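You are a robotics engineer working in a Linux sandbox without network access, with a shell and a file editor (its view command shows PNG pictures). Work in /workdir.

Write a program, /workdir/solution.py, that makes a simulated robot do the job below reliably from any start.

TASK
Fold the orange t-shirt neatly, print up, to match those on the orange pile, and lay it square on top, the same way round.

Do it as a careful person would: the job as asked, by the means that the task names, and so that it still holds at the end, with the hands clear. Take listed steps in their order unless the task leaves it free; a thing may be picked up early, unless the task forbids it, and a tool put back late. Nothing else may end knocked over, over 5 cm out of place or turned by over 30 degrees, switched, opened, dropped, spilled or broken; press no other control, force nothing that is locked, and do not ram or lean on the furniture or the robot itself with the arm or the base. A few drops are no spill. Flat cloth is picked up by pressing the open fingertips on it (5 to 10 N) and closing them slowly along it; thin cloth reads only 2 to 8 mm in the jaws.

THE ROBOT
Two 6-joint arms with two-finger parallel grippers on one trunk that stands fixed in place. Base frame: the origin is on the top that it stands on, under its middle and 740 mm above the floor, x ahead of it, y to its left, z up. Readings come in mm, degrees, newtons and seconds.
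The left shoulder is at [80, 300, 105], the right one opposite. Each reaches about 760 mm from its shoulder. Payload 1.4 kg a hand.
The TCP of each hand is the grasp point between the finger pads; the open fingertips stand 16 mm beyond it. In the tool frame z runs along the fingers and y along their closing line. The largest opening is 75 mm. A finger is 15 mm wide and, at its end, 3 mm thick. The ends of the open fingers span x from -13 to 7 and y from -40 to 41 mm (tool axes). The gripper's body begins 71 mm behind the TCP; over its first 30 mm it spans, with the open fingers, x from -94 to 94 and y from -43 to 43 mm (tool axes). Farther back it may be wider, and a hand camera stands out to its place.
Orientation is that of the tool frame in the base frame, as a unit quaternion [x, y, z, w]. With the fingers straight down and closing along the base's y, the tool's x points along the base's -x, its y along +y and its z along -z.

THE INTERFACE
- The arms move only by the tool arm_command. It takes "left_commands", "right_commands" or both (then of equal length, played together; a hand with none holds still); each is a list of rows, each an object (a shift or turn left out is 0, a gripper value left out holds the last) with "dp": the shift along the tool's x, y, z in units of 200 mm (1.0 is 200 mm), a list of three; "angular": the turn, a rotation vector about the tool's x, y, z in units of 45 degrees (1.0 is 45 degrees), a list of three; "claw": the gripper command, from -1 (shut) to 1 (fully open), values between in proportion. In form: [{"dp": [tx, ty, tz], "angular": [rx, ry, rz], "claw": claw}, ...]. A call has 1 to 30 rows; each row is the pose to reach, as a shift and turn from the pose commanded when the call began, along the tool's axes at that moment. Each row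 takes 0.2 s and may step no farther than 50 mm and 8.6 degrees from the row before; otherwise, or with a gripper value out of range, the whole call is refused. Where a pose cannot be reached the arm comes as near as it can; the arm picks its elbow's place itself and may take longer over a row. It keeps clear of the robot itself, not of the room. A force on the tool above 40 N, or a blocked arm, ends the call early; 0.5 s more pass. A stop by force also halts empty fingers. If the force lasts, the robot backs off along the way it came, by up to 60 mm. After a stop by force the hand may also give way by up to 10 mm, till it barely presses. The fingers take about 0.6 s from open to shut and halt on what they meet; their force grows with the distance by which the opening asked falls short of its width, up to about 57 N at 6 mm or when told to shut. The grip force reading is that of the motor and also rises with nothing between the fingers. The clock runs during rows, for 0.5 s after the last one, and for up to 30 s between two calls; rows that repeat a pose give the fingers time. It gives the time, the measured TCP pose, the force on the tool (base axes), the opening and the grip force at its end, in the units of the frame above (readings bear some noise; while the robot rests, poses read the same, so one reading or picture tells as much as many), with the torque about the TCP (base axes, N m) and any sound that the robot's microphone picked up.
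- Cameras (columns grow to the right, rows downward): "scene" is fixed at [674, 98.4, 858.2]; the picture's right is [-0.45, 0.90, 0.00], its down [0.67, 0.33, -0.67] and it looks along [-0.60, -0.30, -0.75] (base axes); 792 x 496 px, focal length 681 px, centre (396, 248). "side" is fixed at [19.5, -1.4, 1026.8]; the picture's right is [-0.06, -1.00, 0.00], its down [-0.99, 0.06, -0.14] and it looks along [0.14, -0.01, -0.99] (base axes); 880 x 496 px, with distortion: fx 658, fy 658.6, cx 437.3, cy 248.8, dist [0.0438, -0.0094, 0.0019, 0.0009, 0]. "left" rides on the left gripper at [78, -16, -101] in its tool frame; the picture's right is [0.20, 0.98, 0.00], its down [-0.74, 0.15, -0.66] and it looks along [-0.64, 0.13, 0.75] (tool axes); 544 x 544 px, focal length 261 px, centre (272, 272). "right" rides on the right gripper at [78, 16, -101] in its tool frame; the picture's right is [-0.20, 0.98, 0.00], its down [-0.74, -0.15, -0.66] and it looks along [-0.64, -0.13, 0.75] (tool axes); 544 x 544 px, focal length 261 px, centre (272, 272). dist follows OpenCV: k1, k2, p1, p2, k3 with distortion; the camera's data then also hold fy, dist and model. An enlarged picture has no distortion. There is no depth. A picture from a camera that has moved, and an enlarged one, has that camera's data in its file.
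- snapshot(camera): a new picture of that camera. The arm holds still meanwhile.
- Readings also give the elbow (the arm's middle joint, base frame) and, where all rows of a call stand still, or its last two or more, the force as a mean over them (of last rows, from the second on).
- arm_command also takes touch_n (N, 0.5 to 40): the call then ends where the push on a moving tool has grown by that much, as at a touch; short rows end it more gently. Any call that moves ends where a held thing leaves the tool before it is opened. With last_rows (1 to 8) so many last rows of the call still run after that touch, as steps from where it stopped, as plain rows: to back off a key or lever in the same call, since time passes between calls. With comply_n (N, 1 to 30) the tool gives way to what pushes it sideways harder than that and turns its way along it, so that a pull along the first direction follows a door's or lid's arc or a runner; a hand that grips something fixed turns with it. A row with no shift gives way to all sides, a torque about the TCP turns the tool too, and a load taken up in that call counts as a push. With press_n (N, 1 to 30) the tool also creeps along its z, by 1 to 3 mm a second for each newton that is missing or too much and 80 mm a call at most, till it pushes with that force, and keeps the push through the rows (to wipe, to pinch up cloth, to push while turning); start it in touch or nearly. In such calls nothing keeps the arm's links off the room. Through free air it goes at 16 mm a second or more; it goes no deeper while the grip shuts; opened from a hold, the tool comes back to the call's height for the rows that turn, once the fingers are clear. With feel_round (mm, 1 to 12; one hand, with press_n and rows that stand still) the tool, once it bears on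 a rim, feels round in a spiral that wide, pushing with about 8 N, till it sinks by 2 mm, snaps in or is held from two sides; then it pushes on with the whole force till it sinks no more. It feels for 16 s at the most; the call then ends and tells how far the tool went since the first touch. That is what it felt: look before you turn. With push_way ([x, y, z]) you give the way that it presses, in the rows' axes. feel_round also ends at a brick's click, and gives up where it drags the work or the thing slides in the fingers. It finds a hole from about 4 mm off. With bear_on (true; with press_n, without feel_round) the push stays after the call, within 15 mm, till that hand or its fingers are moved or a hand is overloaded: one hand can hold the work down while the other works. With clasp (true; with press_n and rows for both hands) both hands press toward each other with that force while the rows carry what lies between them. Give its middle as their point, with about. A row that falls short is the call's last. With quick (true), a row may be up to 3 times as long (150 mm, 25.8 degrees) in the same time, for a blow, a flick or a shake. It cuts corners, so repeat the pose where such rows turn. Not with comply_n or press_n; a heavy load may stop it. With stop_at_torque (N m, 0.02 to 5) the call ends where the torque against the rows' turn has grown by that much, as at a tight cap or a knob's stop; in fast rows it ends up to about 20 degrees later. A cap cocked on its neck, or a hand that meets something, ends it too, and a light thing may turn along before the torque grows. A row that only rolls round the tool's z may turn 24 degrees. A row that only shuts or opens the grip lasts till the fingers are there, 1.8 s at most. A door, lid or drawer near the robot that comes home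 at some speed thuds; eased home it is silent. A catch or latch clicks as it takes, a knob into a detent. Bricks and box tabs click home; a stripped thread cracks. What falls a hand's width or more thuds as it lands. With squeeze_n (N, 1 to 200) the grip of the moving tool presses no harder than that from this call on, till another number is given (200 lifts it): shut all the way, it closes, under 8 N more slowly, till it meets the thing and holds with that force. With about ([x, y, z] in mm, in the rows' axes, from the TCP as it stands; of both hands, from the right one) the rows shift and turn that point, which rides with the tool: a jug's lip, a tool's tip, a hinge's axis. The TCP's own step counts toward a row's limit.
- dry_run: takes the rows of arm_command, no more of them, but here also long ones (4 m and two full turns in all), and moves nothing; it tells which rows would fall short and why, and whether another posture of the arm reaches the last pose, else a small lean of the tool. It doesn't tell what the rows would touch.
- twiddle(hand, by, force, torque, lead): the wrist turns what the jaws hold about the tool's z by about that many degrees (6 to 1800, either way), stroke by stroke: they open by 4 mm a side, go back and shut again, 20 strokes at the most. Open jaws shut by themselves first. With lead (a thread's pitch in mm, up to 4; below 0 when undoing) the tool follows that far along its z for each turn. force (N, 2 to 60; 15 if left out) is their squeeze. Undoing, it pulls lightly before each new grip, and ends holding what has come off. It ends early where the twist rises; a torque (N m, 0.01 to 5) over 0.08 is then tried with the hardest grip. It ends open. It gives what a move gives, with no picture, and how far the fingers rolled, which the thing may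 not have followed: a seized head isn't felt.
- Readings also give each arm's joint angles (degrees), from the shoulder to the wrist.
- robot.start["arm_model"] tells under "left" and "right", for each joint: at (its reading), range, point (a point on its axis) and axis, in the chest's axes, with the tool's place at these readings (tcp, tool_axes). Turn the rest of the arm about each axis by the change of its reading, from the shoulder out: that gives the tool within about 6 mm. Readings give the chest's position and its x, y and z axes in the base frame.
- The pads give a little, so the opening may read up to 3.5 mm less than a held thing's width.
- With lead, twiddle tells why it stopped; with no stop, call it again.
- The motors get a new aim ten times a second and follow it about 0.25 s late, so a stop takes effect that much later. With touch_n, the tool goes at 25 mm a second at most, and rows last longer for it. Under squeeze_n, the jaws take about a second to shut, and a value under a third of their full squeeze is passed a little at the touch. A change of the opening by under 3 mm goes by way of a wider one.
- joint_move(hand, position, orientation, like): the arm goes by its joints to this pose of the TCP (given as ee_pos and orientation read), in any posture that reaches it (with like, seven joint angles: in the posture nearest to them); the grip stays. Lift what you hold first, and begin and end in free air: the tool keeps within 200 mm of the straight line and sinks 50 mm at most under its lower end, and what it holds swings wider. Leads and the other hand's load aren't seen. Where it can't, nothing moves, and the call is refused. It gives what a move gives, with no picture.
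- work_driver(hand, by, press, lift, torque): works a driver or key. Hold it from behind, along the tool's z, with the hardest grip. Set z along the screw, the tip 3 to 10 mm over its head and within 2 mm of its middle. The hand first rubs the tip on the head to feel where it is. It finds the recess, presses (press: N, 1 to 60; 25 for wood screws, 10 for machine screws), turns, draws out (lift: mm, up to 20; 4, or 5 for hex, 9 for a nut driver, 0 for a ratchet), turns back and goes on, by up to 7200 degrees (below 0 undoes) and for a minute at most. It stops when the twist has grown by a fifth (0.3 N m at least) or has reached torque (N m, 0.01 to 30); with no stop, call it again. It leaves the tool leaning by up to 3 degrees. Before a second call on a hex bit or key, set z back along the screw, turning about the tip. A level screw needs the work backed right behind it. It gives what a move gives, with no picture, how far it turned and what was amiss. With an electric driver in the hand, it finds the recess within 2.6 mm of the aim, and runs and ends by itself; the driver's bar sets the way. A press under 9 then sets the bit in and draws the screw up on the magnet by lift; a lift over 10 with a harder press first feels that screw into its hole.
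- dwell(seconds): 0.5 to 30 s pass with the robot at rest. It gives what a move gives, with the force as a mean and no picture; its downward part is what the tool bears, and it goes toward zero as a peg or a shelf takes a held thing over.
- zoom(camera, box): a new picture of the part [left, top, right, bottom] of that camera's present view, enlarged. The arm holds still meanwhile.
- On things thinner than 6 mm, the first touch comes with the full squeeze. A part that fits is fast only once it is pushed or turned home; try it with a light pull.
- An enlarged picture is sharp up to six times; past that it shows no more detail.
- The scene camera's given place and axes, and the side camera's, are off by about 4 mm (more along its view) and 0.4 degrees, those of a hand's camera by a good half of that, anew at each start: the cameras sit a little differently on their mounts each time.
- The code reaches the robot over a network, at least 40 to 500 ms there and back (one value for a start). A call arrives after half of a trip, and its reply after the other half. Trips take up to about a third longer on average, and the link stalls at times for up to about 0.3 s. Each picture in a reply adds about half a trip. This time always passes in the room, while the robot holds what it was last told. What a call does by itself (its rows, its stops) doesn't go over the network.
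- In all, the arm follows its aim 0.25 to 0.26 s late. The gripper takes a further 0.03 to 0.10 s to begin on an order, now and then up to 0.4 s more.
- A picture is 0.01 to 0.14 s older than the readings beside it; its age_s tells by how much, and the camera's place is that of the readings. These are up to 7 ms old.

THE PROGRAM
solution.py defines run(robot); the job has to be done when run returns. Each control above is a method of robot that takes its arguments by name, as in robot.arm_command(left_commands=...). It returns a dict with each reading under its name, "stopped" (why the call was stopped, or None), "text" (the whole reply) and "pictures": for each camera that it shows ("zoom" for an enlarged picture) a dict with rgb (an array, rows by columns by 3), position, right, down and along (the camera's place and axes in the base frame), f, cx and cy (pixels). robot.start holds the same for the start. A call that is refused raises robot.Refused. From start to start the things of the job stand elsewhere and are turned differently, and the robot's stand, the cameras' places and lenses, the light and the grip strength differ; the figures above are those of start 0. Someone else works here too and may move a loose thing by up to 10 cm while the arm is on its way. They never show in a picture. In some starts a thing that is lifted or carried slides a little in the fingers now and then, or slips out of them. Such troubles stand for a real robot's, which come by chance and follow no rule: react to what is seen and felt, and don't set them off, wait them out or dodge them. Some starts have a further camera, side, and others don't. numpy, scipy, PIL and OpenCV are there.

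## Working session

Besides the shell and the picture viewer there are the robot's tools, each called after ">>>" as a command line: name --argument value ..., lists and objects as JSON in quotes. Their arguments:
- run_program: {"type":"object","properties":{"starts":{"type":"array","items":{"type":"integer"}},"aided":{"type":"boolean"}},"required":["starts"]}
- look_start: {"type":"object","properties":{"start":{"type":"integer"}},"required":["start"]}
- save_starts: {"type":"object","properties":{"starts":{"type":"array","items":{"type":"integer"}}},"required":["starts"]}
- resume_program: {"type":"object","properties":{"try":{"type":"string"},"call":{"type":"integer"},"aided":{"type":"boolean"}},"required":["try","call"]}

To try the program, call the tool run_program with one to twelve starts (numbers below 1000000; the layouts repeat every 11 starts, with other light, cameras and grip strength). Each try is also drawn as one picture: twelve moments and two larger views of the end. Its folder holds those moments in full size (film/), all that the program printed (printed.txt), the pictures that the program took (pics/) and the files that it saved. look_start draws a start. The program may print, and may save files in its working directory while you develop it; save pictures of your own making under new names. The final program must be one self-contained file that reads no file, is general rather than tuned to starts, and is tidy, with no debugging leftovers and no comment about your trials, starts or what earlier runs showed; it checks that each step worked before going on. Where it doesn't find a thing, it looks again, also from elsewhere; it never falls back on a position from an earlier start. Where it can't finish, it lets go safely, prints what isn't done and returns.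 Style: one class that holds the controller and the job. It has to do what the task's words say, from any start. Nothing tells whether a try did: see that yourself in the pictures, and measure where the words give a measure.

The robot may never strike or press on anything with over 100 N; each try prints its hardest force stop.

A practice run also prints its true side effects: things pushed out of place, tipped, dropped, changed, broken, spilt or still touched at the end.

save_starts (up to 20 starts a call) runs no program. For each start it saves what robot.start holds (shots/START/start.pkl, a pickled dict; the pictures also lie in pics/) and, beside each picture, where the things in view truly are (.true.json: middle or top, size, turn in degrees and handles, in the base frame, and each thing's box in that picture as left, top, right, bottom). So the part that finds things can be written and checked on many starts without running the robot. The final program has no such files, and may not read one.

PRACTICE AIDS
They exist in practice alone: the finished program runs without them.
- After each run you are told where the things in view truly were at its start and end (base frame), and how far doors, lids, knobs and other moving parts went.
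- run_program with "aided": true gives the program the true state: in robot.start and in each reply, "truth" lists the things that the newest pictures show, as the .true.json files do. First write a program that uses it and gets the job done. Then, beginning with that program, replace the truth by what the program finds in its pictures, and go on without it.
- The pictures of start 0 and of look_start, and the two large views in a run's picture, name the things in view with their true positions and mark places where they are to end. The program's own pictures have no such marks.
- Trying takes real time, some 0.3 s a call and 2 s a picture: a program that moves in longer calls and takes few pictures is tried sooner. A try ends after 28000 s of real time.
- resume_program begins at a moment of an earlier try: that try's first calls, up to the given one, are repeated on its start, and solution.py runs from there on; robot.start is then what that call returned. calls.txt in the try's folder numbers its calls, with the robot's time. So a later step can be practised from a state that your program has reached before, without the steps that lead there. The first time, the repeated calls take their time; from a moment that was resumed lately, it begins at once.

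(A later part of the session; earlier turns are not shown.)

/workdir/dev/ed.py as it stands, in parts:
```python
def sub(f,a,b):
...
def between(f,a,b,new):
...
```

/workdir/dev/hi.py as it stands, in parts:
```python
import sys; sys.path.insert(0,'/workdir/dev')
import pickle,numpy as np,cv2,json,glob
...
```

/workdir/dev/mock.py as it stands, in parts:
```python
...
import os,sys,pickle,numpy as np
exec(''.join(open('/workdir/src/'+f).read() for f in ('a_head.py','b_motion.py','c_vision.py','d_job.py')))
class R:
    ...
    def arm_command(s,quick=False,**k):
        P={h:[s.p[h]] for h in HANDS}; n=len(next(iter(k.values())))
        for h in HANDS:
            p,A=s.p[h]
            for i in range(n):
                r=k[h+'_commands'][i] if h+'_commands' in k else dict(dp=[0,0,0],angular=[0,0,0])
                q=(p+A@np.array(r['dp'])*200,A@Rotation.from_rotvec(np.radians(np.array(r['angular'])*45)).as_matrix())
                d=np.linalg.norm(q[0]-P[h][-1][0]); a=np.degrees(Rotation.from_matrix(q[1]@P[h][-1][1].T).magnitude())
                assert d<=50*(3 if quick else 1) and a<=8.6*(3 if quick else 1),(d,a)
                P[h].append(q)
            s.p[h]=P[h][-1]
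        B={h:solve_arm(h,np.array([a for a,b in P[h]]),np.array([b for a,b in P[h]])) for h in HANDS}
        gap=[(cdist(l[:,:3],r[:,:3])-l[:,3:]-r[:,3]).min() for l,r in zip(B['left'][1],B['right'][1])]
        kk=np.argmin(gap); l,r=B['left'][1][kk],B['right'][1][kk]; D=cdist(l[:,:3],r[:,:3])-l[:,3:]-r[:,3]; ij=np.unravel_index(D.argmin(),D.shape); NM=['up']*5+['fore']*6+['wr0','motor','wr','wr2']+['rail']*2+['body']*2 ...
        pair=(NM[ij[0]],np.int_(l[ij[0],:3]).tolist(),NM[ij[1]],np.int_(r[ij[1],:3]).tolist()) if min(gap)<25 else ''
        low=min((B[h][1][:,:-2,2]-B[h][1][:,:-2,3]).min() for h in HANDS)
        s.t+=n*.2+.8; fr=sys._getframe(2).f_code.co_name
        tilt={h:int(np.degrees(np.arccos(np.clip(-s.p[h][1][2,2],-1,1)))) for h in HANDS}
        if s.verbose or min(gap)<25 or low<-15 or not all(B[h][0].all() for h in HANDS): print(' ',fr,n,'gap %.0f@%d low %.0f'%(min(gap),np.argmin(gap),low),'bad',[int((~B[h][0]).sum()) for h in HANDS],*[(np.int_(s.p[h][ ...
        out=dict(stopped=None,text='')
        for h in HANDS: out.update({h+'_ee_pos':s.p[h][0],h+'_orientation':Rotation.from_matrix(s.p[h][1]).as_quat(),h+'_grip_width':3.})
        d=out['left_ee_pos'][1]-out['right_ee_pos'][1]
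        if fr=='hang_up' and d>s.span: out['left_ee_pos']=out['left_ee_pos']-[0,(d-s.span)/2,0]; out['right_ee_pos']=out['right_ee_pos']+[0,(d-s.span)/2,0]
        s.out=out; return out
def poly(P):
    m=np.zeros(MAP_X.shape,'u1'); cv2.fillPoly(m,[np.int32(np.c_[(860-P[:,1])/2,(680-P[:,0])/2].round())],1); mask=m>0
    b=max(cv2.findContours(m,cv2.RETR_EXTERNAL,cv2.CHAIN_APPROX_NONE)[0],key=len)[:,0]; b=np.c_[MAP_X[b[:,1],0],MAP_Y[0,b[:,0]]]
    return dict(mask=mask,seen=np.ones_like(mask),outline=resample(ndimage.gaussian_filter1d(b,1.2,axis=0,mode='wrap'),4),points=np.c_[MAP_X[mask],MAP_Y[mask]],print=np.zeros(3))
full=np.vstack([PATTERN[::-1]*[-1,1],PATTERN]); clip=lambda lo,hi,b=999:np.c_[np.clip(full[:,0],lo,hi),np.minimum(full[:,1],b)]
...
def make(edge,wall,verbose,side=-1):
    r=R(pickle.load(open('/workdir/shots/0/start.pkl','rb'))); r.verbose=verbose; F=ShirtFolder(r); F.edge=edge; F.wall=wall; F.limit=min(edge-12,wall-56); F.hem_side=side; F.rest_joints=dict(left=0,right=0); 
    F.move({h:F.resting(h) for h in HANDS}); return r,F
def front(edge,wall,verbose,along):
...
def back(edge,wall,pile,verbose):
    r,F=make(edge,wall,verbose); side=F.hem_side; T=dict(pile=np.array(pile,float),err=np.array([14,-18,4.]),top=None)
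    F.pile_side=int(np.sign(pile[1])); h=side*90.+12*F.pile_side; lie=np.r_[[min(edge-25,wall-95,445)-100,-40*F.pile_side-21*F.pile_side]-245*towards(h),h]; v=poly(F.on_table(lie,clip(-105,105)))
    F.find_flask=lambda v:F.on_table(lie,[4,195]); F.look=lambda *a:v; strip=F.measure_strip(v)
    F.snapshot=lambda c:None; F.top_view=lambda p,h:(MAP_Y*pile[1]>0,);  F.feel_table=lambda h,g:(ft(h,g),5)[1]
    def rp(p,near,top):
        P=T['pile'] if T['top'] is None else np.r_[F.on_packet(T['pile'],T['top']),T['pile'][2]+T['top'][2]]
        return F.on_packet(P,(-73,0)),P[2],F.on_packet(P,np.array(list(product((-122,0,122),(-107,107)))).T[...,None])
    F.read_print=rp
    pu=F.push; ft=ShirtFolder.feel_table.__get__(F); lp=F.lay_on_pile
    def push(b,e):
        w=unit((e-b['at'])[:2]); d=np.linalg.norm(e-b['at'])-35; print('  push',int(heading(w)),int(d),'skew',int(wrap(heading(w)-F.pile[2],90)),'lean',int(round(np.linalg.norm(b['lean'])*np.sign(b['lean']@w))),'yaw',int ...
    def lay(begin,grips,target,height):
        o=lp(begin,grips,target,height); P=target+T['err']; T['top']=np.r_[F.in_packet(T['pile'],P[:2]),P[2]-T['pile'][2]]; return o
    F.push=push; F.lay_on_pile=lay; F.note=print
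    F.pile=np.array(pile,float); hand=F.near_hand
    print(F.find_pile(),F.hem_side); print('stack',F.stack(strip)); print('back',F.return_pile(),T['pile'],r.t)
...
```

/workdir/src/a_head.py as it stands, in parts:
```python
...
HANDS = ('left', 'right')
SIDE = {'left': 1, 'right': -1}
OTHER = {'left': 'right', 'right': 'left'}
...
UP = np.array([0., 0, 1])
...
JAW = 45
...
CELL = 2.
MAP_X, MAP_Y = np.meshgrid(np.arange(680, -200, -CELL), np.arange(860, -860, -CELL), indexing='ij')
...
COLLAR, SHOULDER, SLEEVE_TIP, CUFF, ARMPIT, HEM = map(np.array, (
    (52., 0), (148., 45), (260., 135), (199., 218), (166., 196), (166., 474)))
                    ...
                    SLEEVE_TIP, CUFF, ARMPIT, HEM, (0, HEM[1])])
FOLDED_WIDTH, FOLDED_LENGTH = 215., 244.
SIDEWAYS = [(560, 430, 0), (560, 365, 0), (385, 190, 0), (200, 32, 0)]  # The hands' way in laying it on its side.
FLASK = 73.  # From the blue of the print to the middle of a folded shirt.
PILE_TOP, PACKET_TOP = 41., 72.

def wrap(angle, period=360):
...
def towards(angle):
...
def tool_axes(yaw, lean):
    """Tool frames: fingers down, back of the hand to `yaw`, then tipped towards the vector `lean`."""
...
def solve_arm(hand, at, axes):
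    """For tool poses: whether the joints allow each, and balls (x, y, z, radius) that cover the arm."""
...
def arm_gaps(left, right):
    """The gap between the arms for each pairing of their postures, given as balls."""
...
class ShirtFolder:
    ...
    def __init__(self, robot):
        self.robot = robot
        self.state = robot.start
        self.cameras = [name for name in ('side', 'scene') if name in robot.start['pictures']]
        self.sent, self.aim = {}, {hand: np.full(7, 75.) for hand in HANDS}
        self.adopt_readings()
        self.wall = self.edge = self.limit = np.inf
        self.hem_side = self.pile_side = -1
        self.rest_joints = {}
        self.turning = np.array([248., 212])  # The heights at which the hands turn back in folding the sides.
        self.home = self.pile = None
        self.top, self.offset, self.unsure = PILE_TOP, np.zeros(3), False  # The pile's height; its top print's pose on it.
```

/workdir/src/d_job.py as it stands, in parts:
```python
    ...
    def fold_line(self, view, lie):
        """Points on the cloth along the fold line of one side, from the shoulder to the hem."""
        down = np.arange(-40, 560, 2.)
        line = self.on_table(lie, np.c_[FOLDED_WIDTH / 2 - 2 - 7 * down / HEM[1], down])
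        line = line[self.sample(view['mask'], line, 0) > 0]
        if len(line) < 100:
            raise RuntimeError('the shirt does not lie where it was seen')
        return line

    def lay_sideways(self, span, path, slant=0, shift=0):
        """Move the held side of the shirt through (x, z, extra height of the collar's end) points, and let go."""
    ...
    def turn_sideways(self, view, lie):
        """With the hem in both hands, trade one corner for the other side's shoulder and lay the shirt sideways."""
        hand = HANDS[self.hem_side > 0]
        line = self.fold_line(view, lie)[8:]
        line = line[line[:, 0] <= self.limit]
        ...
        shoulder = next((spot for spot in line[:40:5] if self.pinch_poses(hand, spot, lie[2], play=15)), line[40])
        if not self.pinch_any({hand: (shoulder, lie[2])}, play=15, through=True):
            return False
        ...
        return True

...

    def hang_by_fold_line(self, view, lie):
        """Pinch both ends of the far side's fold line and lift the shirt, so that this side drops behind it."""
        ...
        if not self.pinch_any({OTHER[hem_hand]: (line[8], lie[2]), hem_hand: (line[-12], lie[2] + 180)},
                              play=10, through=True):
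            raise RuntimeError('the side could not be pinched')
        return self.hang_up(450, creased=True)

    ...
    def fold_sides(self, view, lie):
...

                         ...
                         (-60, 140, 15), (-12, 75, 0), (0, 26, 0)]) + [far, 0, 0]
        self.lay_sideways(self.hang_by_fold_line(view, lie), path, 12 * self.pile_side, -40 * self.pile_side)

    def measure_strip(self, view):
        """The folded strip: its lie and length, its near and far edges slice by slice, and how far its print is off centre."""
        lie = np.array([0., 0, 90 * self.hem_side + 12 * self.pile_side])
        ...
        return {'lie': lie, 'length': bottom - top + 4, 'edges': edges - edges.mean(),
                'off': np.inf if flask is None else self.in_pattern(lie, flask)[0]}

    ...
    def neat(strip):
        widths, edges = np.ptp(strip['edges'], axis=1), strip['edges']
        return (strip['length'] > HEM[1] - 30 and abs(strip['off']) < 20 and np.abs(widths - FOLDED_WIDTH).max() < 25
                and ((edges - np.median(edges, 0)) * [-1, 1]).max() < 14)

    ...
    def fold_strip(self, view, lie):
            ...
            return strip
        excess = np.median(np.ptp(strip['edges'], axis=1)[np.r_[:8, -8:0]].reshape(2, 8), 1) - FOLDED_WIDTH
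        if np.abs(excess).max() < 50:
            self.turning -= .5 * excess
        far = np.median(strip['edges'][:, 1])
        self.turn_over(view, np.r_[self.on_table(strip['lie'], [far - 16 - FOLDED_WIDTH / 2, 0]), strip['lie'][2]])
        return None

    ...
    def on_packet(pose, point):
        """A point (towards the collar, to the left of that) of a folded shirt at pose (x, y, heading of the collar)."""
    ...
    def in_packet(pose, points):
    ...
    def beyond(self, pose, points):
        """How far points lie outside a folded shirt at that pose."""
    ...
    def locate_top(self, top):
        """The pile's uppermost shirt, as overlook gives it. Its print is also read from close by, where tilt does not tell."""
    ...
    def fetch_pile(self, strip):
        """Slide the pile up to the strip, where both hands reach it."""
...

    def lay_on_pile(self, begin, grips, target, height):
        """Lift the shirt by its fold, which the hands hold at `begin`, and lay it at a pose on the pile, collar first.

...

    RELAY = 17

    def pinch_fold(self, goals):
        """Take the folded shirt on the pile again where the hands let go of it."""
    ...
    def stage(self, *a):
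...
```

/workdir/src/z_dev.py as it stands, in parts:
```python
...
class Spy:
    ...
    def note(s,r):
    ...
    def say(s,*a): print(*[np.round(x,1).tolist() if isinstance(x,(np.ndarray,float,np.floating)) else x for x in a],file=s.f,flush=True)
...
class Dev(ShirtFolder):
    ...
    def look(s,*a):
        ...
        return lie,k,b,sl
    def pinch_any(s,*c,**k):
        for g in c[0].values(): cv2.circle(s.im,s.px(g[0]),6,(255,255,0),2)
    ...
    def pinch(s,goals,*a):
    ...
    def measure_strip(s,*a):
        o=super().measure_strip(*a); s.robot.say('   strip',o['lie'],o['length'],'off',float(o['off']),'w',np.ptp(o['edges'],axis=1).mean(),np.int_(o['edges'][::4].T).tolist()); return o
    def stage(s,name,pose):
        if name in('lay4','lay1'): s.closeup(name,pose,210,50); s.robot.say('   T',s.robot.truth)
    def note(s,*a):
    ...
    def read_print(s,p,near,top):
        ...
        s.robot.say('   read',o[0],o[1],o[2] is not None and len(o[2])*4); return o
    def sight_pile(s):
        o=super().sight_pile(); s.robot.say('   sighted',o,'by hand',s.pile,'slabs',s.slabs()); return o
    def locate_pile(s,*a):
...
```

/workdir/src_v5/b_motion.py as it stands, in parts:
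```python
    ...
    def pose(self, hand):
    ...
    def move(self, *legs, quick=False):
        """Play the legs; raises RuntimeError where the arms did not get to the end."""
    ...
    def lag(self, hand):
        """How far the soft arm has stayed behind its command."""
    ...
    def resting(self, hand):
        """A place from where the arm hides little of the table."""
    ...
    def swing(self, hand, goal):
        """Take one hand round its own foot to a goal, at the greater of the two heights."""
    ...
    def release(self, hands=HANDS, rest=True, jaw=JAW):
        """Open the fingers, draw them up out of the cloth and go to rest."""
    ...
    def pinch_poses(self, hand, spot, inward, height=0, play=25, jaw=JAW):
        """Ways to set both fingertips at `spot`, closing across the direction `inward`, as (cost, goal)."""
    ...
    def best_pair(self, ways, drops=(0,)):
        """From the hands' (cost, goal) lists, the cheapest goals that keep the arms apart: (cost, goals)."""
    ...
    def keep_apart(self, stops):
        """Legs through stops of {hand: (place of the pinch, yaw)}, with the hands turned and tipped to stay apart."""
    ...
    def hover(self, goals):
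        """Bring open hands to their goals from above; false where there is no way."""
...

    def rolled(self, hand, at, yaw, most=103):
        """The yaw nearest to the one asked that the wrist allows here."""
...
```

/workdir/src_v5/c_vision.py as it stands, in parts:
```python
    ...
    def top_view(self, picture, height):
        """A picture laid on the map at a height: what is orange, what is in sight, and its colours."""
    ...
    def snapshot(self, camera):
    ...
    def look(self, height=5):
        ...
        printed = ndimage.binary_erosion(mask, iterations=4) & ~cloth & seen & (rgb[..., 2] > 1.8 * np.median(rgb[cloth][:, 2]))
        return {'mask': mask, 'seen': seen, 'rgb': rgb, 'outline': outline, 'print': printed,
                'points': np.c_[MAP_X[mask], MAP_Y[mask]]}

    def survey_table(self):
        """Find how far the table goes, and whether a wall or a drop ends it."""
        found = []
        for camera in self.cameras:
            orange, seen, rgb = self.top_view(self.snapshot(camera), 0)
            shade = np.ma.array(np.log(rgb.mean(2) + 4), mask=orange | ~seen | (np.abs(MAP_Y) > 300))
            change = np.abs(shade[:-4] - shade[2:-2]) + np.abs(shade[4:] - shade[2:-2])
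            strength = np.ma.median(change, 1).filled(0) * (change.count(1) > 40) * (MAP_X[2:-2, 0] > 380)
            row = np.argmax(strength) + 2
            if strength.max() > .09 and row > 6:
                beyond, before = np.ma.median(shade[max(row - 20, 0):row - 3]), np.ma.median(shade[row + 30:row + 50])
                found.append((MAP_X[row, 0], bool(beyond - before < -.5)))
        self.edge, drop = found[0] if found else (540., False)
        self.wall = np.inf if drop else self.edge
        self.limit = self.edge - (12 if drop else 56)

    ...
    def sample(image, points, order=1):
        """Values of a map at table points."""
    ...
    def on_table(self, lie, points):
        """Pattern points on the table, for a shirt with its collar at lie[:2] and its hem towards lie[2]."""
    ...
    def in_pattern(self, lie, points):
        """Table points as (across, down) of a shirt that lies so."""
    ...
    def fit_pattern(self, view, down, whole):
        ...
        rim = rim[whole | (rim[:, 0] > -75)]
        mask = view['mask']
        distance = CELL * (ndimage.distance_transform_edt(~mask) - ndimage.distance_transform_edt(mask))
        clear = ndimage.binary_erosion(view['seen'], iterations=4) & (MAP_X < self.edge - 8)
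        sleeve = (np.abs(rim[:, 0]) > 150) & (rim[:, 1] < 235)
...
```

View /workdir/v/m.jpg

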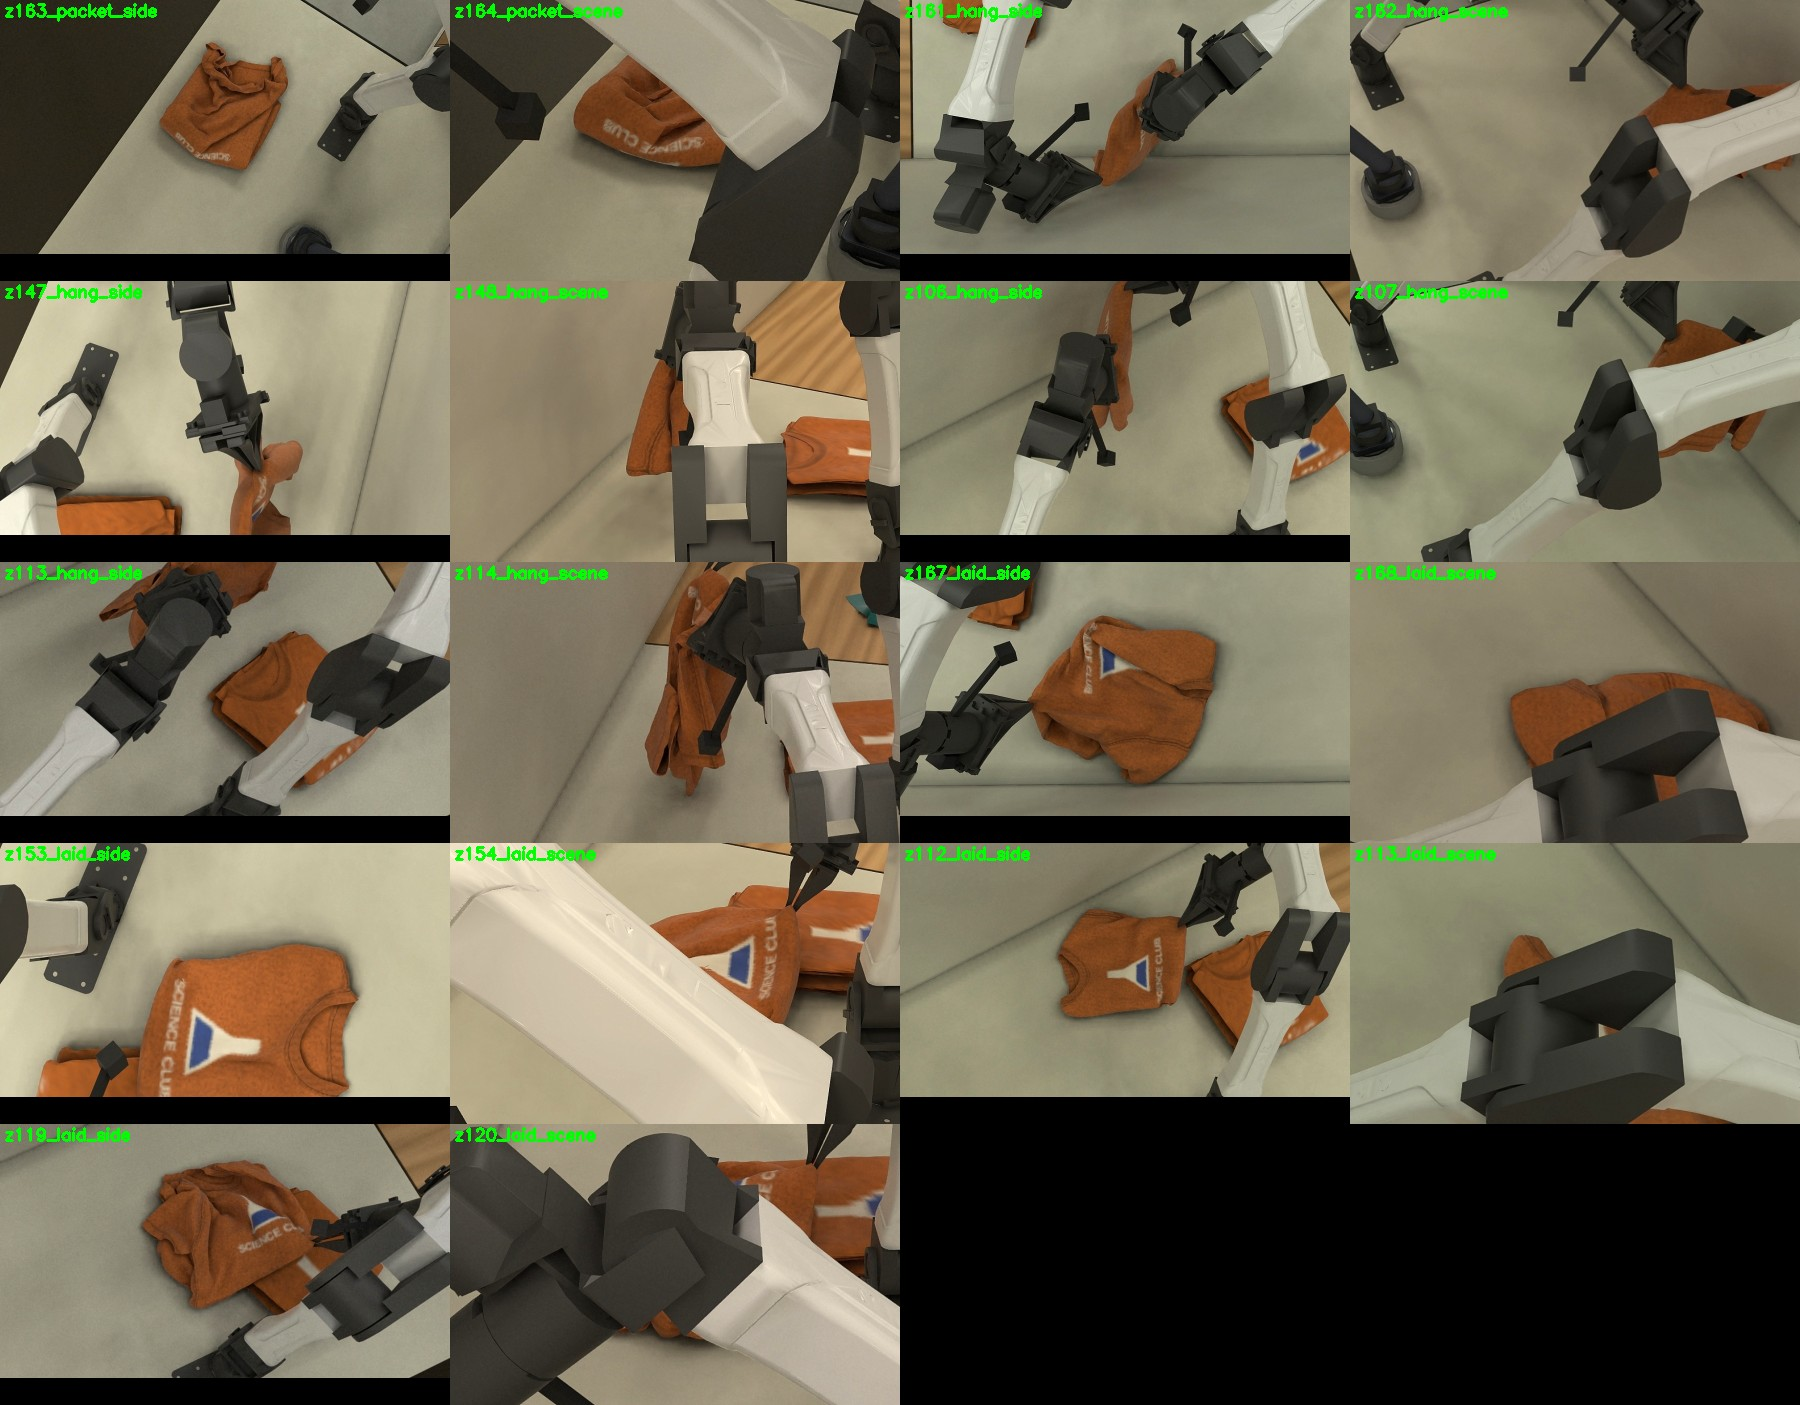

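```bash
cd /workdir; cat > /tmp/e8.py <<'EOF'
import sys; sys.path.insert(0,'/workdir/dev')
from ed import *
sub('a_head.py',"FOLDED_WIDTH, FOLDED_LENGTH = 215., 244.\n","FOLDED_WIDTH, FOLDED_LENGTH = 215., 244.\nSTRIP_WIDTH = 200.  # With its sides folded under; it spreads a little when it is folded in half.\nTWO_LAYERS, FOUR_LAYERS = 2.65, 3.4  # The least that the jaws read on them.\n")
sub('a_head.py',"np.array([248., 212])","np.array([228., 196])")
between('b_motion.py',"    def pinch_any(","    def rolled(",'''    def pinch_any(self, *choices, height=0, least=0, view=None, **options):
        """Pinch by the best of some choices of {hand: (spot, inward)}; gives {hand: spot as commanded}, or None.

        With a view of the shirt, each hand corrects its aim by its own camera.
        A hand whose jaws read under `least` has missed the lower layers and pinches again.
        """
        found = []
        for grips in choices:
            cost, goals = self.best_pair({hand: self.pinch_poses(hand, *grip, height, **options)
                                          for hand, grip in grips.items()}, (-15, 65))
            found.append((cost, cost - sum(SIDE[hand] * spot[1] for hand, (spot, _) in grips.items()) / 100, goals, grips))
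        for cost, _, goals, grips in sorted(found, key=lambda way: way[1]):
            if cost < 30 and self.hover(goals):
                spots = {}
                for hand, (spot, _) in grips.items():
                    error = self.aim_error(hand, view, spot) if view else np.zeros(2)
                    spots[hand], goals[hand]['at'] = spot - error, goals[hand]['at'] - np.r_[error, 0]
                self.pinch(goals, height)
                for wider in (10, 20, 30):
                    thin = {hand: goal for hand, goal in goals.items() if self.state[hand + '_grip_width'] < least}
                    if thin:
                        self.move({hand: {'by': -35 * UP} for hand in thin},
                                  {**{hand: {'jaw': JAW + wider} for hand in thin}, 'rows': 3},
                                  {hand: {'at': goal['at']} for hand, goal in thin.items()})
                        self.pinch(thin, height)
                if all(map(self.holds, goals)):
                    return spots
                self.release(list(goals))
                break
        return None

''')
sub('c_vision.py',"""        return {'mask': mask, 'seen': seen, 'rgb': rgb, 'outline': outline, 'print': printed,
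                'points': np.c_[MAP_X[mask], MAP_Y[mask]]}
""","""        return {'mask': mask, 'seen': seen, 'rgb': rgb, 'outline': outline, 'print': printed,
                'points': np.c_[MAP_X[mask], MAP_Y[mask]],
                'outside': CELL * (ndimage.distance_transform_edt(~mask) - ndimage.distance_transform_edt(mask))}

    def aim_error(self, hand, view, spot):
        \"\"\"How far a hand lies from where it reads, by where its camera sees the shirt's outline near a spot.\"\"\"
        cloth, _, rgb = self.top_view(self.snapshot(hand), 8)
        near = cloth & (np.hypot(MAP_X - spot[0], MAP_Y - spot[1]) < 90)
        if not near.any():
            return np.zeros(2)
        table = ndimage.binary_opening(~cloth & (rgb.min(2) > .45 * np.median(rgb[near][:, 0])), iterations=3)
        rim = near & ndimage.binary_dilation(table, iterations=2) & (np.abs(view['outside']) < 32)
        if rim.sum() < 25:
            return np.zeros(2)
        rim = np.c_[MAP_X[rim], MAP_Y[rim]]
        return optimize.least_squares(lambda shift: np.r_[self.sample(view['outside'], rim + shift) + CELL, shift, shift],
                                      [1., 1], loss='soft_l1', f_scale=4, diff_step=.05).x
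""")
sub('c_vision.py',"""        mask = view['mask']
        distance = CELL * (ndimage.distance_transform_edt(~mask) - ndimage.distance_transform_edt(mask))
""","""        distance = view['outside']
""")
sub('d_job.py',"np.c_[FOLDED_WIDTH / 2 - 2 - 7 * down / HEM[1], down]","np.c_[np.full(len(down), STRIP_WIDTH / 2 - 5), down]")
sub('d_job.py',"play=15, through=True)","play=15, least=TWO_LAYERS)")
sub('d_job.py',"def hang_by_fold_line(self, view, lie):","def hang_by_fold_line(self, view, lie, exactly=False):")
sub('d_job.py',"                              play=10, through=True):\n","                              play=10, least=TWO_LAYERS, view=exactly and view):\n")
sub('d_job.py',"self.lay_sideways(self.hang_by_fold_line(view, lie), path,","self.lay_sideways(self.hang_by_fold_line(view, lie, exactly=True), path,")
sub('d_job.py',"and how far its print is off centre.","and where the print lies on it.")
sub('d_job.py',"'off': np.inf if flask is None else self.in_pattern(lie, flask)[0]}","'flask': np.full(2, np.inf) if flask is None else self.in_pattern(lie, flask)}")
sub('d_job.py',"abs(strip['off']) < 20 and np.abs(widths - FOLDED_WIDTH).max() < 25","abs(strip['flask'][0]) < 15 and np.abs(widths - STRIP_WIDTH).max() < 22")
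sub('d_job.py',"1) - FOLDED_WIDTH\n","1) - STRIP_WIDTH\n")
sub('d_job.py',"[far - 16 - FOLDED_WIDTH / 2, 0]","[far - 11 - STRIP_WIDTH / 2, 0]")
between('d_job.py',"    def lay_on_pile(","    RELAY = 17",'''    def lay_on_pile(self, begin, grips, target, again):
        """Lift the shirt by its fold, which the hands hold at `begin`, and lay it at a pose on the pile, collar first.

        `begin` is the fold's middle and the heading of the collar; `grips` gives each hand's place from there.
        """
        yaws = {hand: self.aim[hand][3] - begin[2] for hand in HANDS}
        target = np.r_[target[:2], begin[2] + wrap(target[2] - begin[2])]

        def stop(fold, z):
            tips = {hand: np.r_[self.on_packet(fold, grips[hand]), z] for hand in HANDS}
            return {hand: (tip, self.rolled(hand, tip, yaws[hand] + fold[2])) for hand, tip in tips.items()}

        def fold_at(back):
            return np.r_[self.on_packet(target, (back + 6 - FOLDED_LENGTH / 2, 0)), target[2]]

        arc = ((185, 262), (185, 240), (185, 215), (150, 190), (112, 158), (72, 118), (35, 72), (0, 24))
        laying = [stop(fold_at(back), PILE_TOP + z) for back, z in arc]
        if again:
            lifting = laying[:0:-1]
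        else:
            lifting = [stop(begin, z) for z in (100, 150, 200, 250)]
            lifting += [stop(begin + k * (fold_at(185) - begin), PILE_TOP + 270) for k in np.arange(0, 1, .1)]
        legs = self.keep_apart(lifting + laying)
        self.move(*({**leg, 'step': 25} for leg in legs[:-7]))
        self.stage('hang', self.pile)
        along = np.r_[towards(target[2] + 90), 0]
        for leg in legs[-7:] + legs[-1:]:
            lags = {hand: self.lag(hand) for hand in HANDS}
            stretch = (lags['left'] - lags['right']) @ along / 2 * along
            self.move({**{hand: {**leg[hand], 'at': leg[hand]['at'] + .8 * (lags[hand] - SIDE[hand] * stretch)} for hand in HANDS},
                       'step': 25})
            if leg is legs[-5]:
                self.stage('lay4', self.pile)
            if not all(map(self.holds, HANDS)):
                raise RuntimeError('the shirt slipped from a hand')
        self.stage('lay1', self.pile)
        self.release(jaw=28)
        return fold_at(0), legs[-1]

    def sight_pile(self):
        """The pile's poses by the cameras that also place the strip; laid by these, the arms' own errors cancel."""
        expected, poses = self.on_packet(self.pile, (-FLASK, 0)), []
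        for camera in self.cameras:
            flask, collar, _ = self.read_print(self.snapshot(camera), expected, PILE_TOP)
            if collar is not None and np.linalg.norm(flask - expected) < 45 and abs(wrap(collar - self.pile[2])) < 8:
                collar = self.pile[2] + wrap(collar - self.pile[2]) / 2
                poses.append(np.r_[flask + FLASK * towards(collar), collar])
        return poses

    def stack(self, strip):
        """Fold the strip in half onto the pile, and lay it again where it is off; true where it lies square."""
        self.fetch_pile(strip)
        view, targets = self.look(10), self.sight_pile()
        strip = self.measure_strip(view)
        if not self.neat(strip):
            raise RuntimeError('the folded sides have come open')
        lie, fold = strip['lie'], FOLDED_LENGTH - 7
        ends = self.on_table(lie, np.c_[strip['edges'][16:21].mean(0) + [23, -23], [fold, fold]])
        spots = dict(zip((OTHER[self.near_hand], self.near_hand), ends[np.argsort(ends[:, 0])]))
        spots = self.pinch_any({hand: (spot, lie[2] + 90) for hand, spot in spots.items()},
                               play=10, least=FOUR_LAYERS, view=view)
        if not spots:
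            raise RuntimeError('the middle could not be pinched')
        begin = np.r_[ends.mean(0), lie[2] + 180]
        grips = {hand: self.in_packet(begin, spot) * [1, 1.07] for hand, spot in spots.items()}
        size = np.array([FOLDED_LENGTH, FOLDED_WIDTH]) / 2
        corners = np.array(list(product((-1, 1), (-1, 1)))) * size
        corners += [strip['flask'][1] - FLASK - size[0], -self.hem_side * strip['flask'][0]]
        target = (targets or self.sight_pile() or [self.pile])[0].copy()
        for count in range(3):
            begin, goals = self.lay_on_pile(begin, grips, target, count > 0)
            seen, points = self.locate_top(PACKET_TOP)
            self.swing(self.near_hand, self.resting(self.near_hand))
            laid = self.in_packet(self.pile, self.on_packet(seen, corners.T[..., None]))
            off = np.abs(np.r_[laid.min(0) + size, laid.max(0) - size]).max()
            over = np.percentile(self.beyond(self.pile, self.on_packet(seen, points.T[..., None])), 99.7)
            self.top, self.offset = PACKET_TOP, np.r_[self.in_packet(self.pile, seen[:2]), wrap(seen[2] - self.pile[2])]
            self.note('laid', self.offset, laid.mean(0), off, over)
            if max(off, over - 4) < self.RELAY or count == 2 or max(off, over) > 70:
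                break
            target -= .85 * np.r_[self.on_packet(self.pile, laid.mean(0)) - self.pile[:2], self.offset[2]]
            self.pinch_fold(goals)
        return max(off, over) < 25

''')
sub('z_dev.py',"'off',float(o['off'])","'flask',o['flask']")
sub('z_dev.py',"if name in('lay4','lay1'):","if name in('hang','lay4','lay1'):")
sub('z_dev.py',"s.robot.say('   sighted',o,","s.robot.say('   sighted',np.array(o),")
sub('z_dev.py',"    def sight_pile(s):","""    def aim_error(s,hand,view,spot):
        snap=s.snapshot; p=snap(hand); s.snapshot=lambda c:p; o=super().aim_error(hand,view,spot); del s.snapshot; n=s.robot.n
        cv2.imwrite('a%03d.jpg'%n,p['rgb'][...,::-1]); pickle.dump(dict(p=p,mask=view['mask'],spot=spot,hand=hand,pose={h:s.pose(h) for h in HANDS}),open('a%03d.pkl'%n,'wb')); s.robot.say('   aim',hand,o); return o
    def return_pile(s):
        return True if s.SKIP else super().return_pile()
    SKIP=True
    def sight_pile(s):""")
sub('../dev/mock.py',"print=np.zeros(3))","print=np.zeros(3),outside=CELL*(ndimage.distance_transform_edt(~mask)-ndimage.distance_transform_edt(mask)))")
sub('../dev/mock.py',"    F.move({h:F.resting(h) for h in HANDS}); return r,F","    F.aim_error=lambda *a:np.zeros(2); F.move({h:F.resting(h) for h in HANDS}); return r,F")
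sub('../dev/mock.py',"F.on_table(lie,[4,195])","F.on_table(lie,[4,195]); F.neat=lambda s:True")
sub('../dev/mock.py',"v=poly(F.on_table(lie,clip(-105,105)))\n","v=poly(F.on_table(lie,clip(-100,100)))\n")
sub('../dev/mock.py',"        s.t+=n*.2+.8;","        s.t+=n*.2+.8;")
sub('../dev/mock.py',"h+'_grip_width':3.}","h+'_grip_width':3.6}")
EOF
python3 /tmp/e8.py; python3 dev/mock.py f | grep -v '^  ' | grep -E "ERR|Error|==" ; python3 dev/mock.py b | grep -v "push\|laid\|True" | cut -c1-200; cat src/{a_head,b_motion,c_vision,d_job,z_dev}.py > solution.py
```

```text
== (600, 600) 0
== (550, 550) 0
== (450, inf) 0
== (497, inf) 0
== 0 (450, inf, (205, 520, 180))
ERR odule>
    try: back(*a,str(i) in sys.argv[2:])
         ~~~~^^^^^^^^^^^^^^^^^^^^^^^^^^^
  File "/workdir/dev/mock.py", line 76, in back
    print(F.find_pile(),F.hem_side); print('stack',F.stack(strip)); print('back',F.return_pile(),T['pile'],r.t)
                                                   ~~~~~~~^^^^^^^
  File "<string>", line 1219, in stack
RuntimeError: the middle could not be pinched

== 1 (550, 550, (106, -549, 30))
  travel 11 gap 16@10 low 63 bad [0, 0] ([260, 79, 69], 34) ([414, 47, 69], 24) ('fin', [256, 80, 137], 'cam', [301, 77, 166])
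  pinch 16 gap 11@12 low 23 bad [0, 0] ([260, 79, 64], 34) ([414, 47, 64], 24) ('fin', [256, 80, 33], 'cam', [302, 78, 47])
  lay_on_pile 30 gap 18@0 low 63 bad [0, 0] ([328, -204, 316], 65) ([432, -345, 319], 43) ('fin', [256, 80, 92], 'cam', [302, 78, 122])
  travel 20 gap 47@20 low 63 bad [1, 0] ([198, -372, 128], 72) ([275, -527, 136], 17) 
== 2 (600, 600, (123, -561, 3))
  travel 11 gap 16@10 low 63 bad [0, 0] ([260, 79, 69], 34) ([414, 47, 69], 24) ('fin', [256, 80, 137], 'cam', [301, 77, 166])
  pinch 16 gap 11@5 low 23 bad [0, 0] ([260, 79, 64], 34) ([414, 47, 64], 24) ('fin', [256, 80, 34], 'cam', [302, 78, 49])
  lay_on_pile 30 gap 18@0 low 63 bad [0, 0] ([337, -151, 316], 60) ([397, -317, 320], 40) ('fin', [256, 80, 92], 'cam', [302, 78, 122])
== 3 (600, 600, (192, -582, -13))
  travel 11 gap 16@10 low 63 bad [0, 0] ([260, 79, 69], 34) ([414, 47, 69], 24) ('fin', [256, 80, 137], 'cam', [301, 77, 166])
  pinch 16 gap 11@4 low 23 bad [0, 0] ([260, 79, 64], 34) ([414, 47, 64], 24) ('fin', [256, 80, 35], 'cam', [302, 78, 49])
  lay_on_pile 30 gap 18@0 low 63 bad [0, 0] ([332, -111, 318], 53) ([384, -280, 320], 38) ('fin', [256, 80, 92], 'cam', [302, 78, 122])
== 4 (497, inf, (271, 509, 182))
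  travel 11 gap 16@10 low 63 bad [0, 0] ([413, -45, 69], 24) ([259, -77, 69], 35) ('cam', [300, -75, 166], 'fin', [254, -78, 137])
  pinch 16 gap 11@4 low 23 bad [0, 0] ([413, -45, 64], 24) ([259, -77, 64], 35) ('cam', [301, -76, 50], 'fin', [254, -78, 35])
  lay_on_pile 30 gap 18@0 low 63 bad [0, 0] ([322, 228, 318], 49) ([233, 75, 319], 43) ('cam', [301, -76, 122], 'fin', [254, -78, 92])
== 5 (600, 600, (187, -554, 31))
  travel 11 gap 16@10 low 63 bad [0, 0] ([260, 79, 69], 34) ([414, 47, 69], 24) ('fin', [256, 80, 137], 'cam', [301, 77, 166])
  pinch 16 gap 11@12 low 23 bad [0, 0] ([260, 79, 64], 34) ([414, 47, 64], 24) ('fin', [256, 80, 33], 'cam', [302, 78, 47])
  lay_on_pile 30 gap 18@0 low 63 bad [0, 0] ([324, -195, 316], 65) ([430, -334, 319], 43) ('fin', [256, 80, 92], 'cam', [302, 78, 122])
== 6 (600, 600, (207, -536, 16))
  travel 11 gap 16@10 low 63 bad [0, 0] ([260, 79, 69], 34) ([414, 47, 69], 25) ('fin', [256, 80, 137], 'cam', [301, 77, 166])
  pinch 16 gap 11@5 low 23 bad [0, 0] ([260, 79, 64], 34) ([414, 47, 64], 25) ('fin', [256, 80, 34], 'cam', [302, 78, 49])
  lay_on_pile 30 gap 18@0 low 63 bad [0, 0] ([334, -182, 316], 62) ([411, -341, 319], 43) ('fin', [256, 80, 92], 'cam', [302, 78, 122])
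  travel 18 gap 58@18 low 63 bad [1, 0] ([188, -308, 132], 55) ([229, -477, 136], 13) 
== 7 (600, 600, (240, -520, -1))
  travel 11 gap 16@10 low 63 bad [0, 0] ([260, 79, 69], 34) ([414, 47, 69], 24) ('fin', [256, 80, 137], 'cam', [301, 77, 166])
  pinch 16 gap 11@6 low 23 bad [0, 0] ([260, 79, 64], 34) ([414, 47, 64], 24) ('fin', [256, 80, 34], 'cam', [302, 78, 49])
  lay_on_pile 30 gap 18@0 low 63 bad [0, 0] ([341, -150, 316], 60) ([393, -319, 320], 40) ('fin', [256, 80, 92], 'cam', [302, 78, 122])
== 8 (600, 600, (176, -505, 17))
  travel 11 gap 16@10 low 63 bad [0, 0] ([260, 79, 69], 34) ([414, 47, 69], 25) ('fin', [256, 80, 137], 'cam', [301, 77, 166])
  pinch 16 gap 11@5 low 23 bad [0, 0] ([260, 79, 64], 34) ([414, 47, 64], 25) ('fin', [256, 80, 34], 'cam', [302, 78, 49])
  lay_on_pile 30 gap 18@0 low 63 bad [0, 0] ([333, -181, 316], 62) ([412, -339, 319], 43) ('fin', [256, 80, 92], 'cam', [302, 78, 122])
  travel 18 gap 57@18 low 63 bad [1, 0] ([188, -310, 132], 56) ([232, -479, 136], 13) 
== 9 (600, 600, (111, -567, -20))
  travel 11 gap 16@10 low 63 bad [0, 0] ([260, 79, 69], 34) ([414, 47, 69], 24) ('fin', [256, 80, 137], 'cam', [301, 77, 166])
  pinch 16 gap 11@12 low 23 bad [0, 0] ([260, 79, 64], 34) ([414, 47, 64], 24) ('fin', [256, 80, 33], 'cam', [302, 78, 47])
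  lay_on_pile 30 gap 18@0 low 63 bad [0, 0] ([322, -89, 318], 51) ([390, -253, 319], 41) ('fin', [256, 80, 92], 'cam', [302, 78, 122])
== 10 (600, 600, (180, -536, 30))
  travel 11 gap 16@10 low 63 bad [0, 0] ([260, 79, 69], 34) ([414, 47, 70], 24) ('fin', [256, 80, 137], 'cam', [301, 77, 166])
  pinch 16 gap 11@5 low 23 bad [0, 0] ([260, 79, 64], 34) ([414, 47, 65], 24) ('fin', [256, 80, 34], 'cam', [302, 78, 49])
  lay_on_pile 30 gap 18@0 low 63 bad [0, 0] ([323, -198, 316], 65) ([428, -339, 319], 43) ('fin', [256, 80, 92], 'cam', [302, 78, 122])
  travel 20 gap 49@20 low 63 bad [2, 0] ([192, -364, 129], 70) ([268, -518, 136], 23) 
```

```bash
cd /workdir; cat > /tmp/t2.py <<'EOF'
import sys; sys.argv=['x','']
exec(open('/workdir/dev/mock.py').read().split("if __name__")[0])
np.set_printoptions(precision=0,suppress=True,legacy='1.25')
for edge,wall,ps in ((600,600,-1),(550,550,-1),(450,np.inf,1)):
  r,F=make(edge,wall,False); F.pile_side=ps
  for farx in (445,425,405):
   for span in (154,166):
    h=-90.+12*ps; c=np.array([min(edge-25,wall-95,farx)-97,-61*ps]); a=towards(h+90)
    spots={OTHER[F.near_hand]:c-a*span/2,F.near_hand:c+a*span/2}
    W={k:F.pinch_poses(k,s,h+90,0,play=15) for k,s in spots.items()}
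    def balls(k):
        at,yaw,lean=(np.array([g[key] for _,g in W[k]]) for key in('at','yaw','lean')); return solve_arm(k,at-65*UP,tool_axes(yaw,lean))[1]
    G=arm_gaps(balls('left'),balls('right')); sk={k:np.array([wrap(g['yaw']-h-90,180) for _,g in W[k]]) for k in W}; out=[]
    for m in (1,13,25,37):
        g=np.where((np.abs(sk['left'])[:,None]<m)&(np.abs(sk['right'])<m),G,-99); i,j=np.unravel_index(g.argmax(),g.shape)
        f=lambda q:(int(q['yaw']),int(round(q['lean']@towards(q['yaw']))))
        out.append('%d: %.0f %s %s'%(m,g.max(),f(W['left'][i][1]),f(W['right'][j][1])))
    print(edge,farx,span,' | '.join(out))
EOF
python3 /tmp/t2.py
```

```text
600 445 154 1: 16 (-11, 35) (-12, 25) | 13: 19 (0, 35) (-12, 25) | 25: 26 (-35, 35) (12, 30) | 37: 44 (-41, 35) (23, 30)
600 445 166 1: 22 (-12, 35) (-12, 25) | 13: 27 (-6, 35) (-18, 30) | 25: 35 (-36, 35) (11, 30) | 37: 53 (-48, 35) (23, 30)
600 425 154 1: 16 (-12, 35) (-12, 25) | 13: 27 (-6, 35) (-24, 30) | 25: 29 (11, 35) (-24, 30) | 37: 45 (-47, 35) (23, 30)
600 425 166 1: 22 (-12, 35) (-12, 25) | 13: 34 (0, 35) (-24, 30) | 25: 36 (11, 35) (-24, 30) | 37: 54 (-48, 35) (23, 30)
600 405 154 1: 16 (-12, 35) (-12, 25) | 13: 35 (-18, 35) (156, 0) | 25: 37 (11, 35) (-30, 30) | 37: 46 (-155, -25) (156, 0)
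600 405 166 1: 22 (-12, 35) (-12, 25) | 13: 38 (-24, 35) (156, -5) | 25: 44 (12, 35) (-30, 30) | 37: 54 (-162, -25) (23, 15)
550 445 154 1: 16 (-11, 35) (-12, 25) | 13: 19 (0, 35) (-12, 25) | 25: 26 (-35, 35) (12, 30) | 37: 44 (-41, 35) (23, 30)
550 445 166 1: 22 (-12, 35) (-12, 25) | 13: 27 (-6, 35) (-18, 30) | 25: 35 (-36, 35) (11, 30) | 37: 53 (-48, 35) (23, 30)
550 425 154 1: 16 (-12, 35) (-12, 25) | 13: 27 (-6, 35) (-24, 30) | 25: 29 (11, 35) (-24, 30) | 37: 45 (-47, 35) (23, 30)
550 425 166 1: 22 (-12, 35) (-12, 25) | 13: 34 (0, 35) (-24, 30) | 25: 36 (11, 35) (-24, 30) | 37: 54 (-48, 35) (23, 30)
550 405 154 1: 16 (-12, 35) (-12, 25) | 13: 35 (-18, 35) (156, 0) | 25: 37 (11, 35) (-30, 30) | 37: 46 (-155, -25) (156, 0)
550 405 166 1: 22 (-12, 35) (-12, 25) | 13: 38 (-24, 35) (156, -5) | 25: 44 (12, 35) (-30, 30) | 37: 54 (-162, -25) (23, 15)
450 445 154 1: 16 (11, 25) (11, 35) | 13: 27 (23, 30) (5, 35) | 25: 29 (23, 30) (-12, 35) | 37: 45 (-24, 30) (47, 35)
450 445 166 1: 22 (11, 25) (11, 35) | 13: 34 (23, 30) (0, 35) | 25: 36 (23, 30) (-12, 35) | 37: 54 (-23, 30) (47, 35)
450 425 154 1: 16 (11, 25) (11, 35) | 13: 27 (23, 30) (5, 35) | 25: 29 (23, 30) (-12, 35) | 37: 45 (-24, 30) (47, 35)
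450 425 166 1: 22 (11, 25) (11, 35) | 13: 34 (23, 30) (0, 35) | 25: 36 (23, 30) (-12, 35) | 37: 54 (-23, 30) (47, 35)
450 405 154 1: 16 (12, 25) (11, 35) | 13: 35 (-156, 0) (17, 35) | 25: 37 (30, 30) (-11, 35) | 37: 46 (-156, 0) (156, -25)
450 405 166 1: 22 (11, 25) (12, 35) | 13: 38 (-156, -5) (24, 35) | 25: 44 (29, 30) (-12, 35) | 37: 54 (-23, 15) (162, -25)
```

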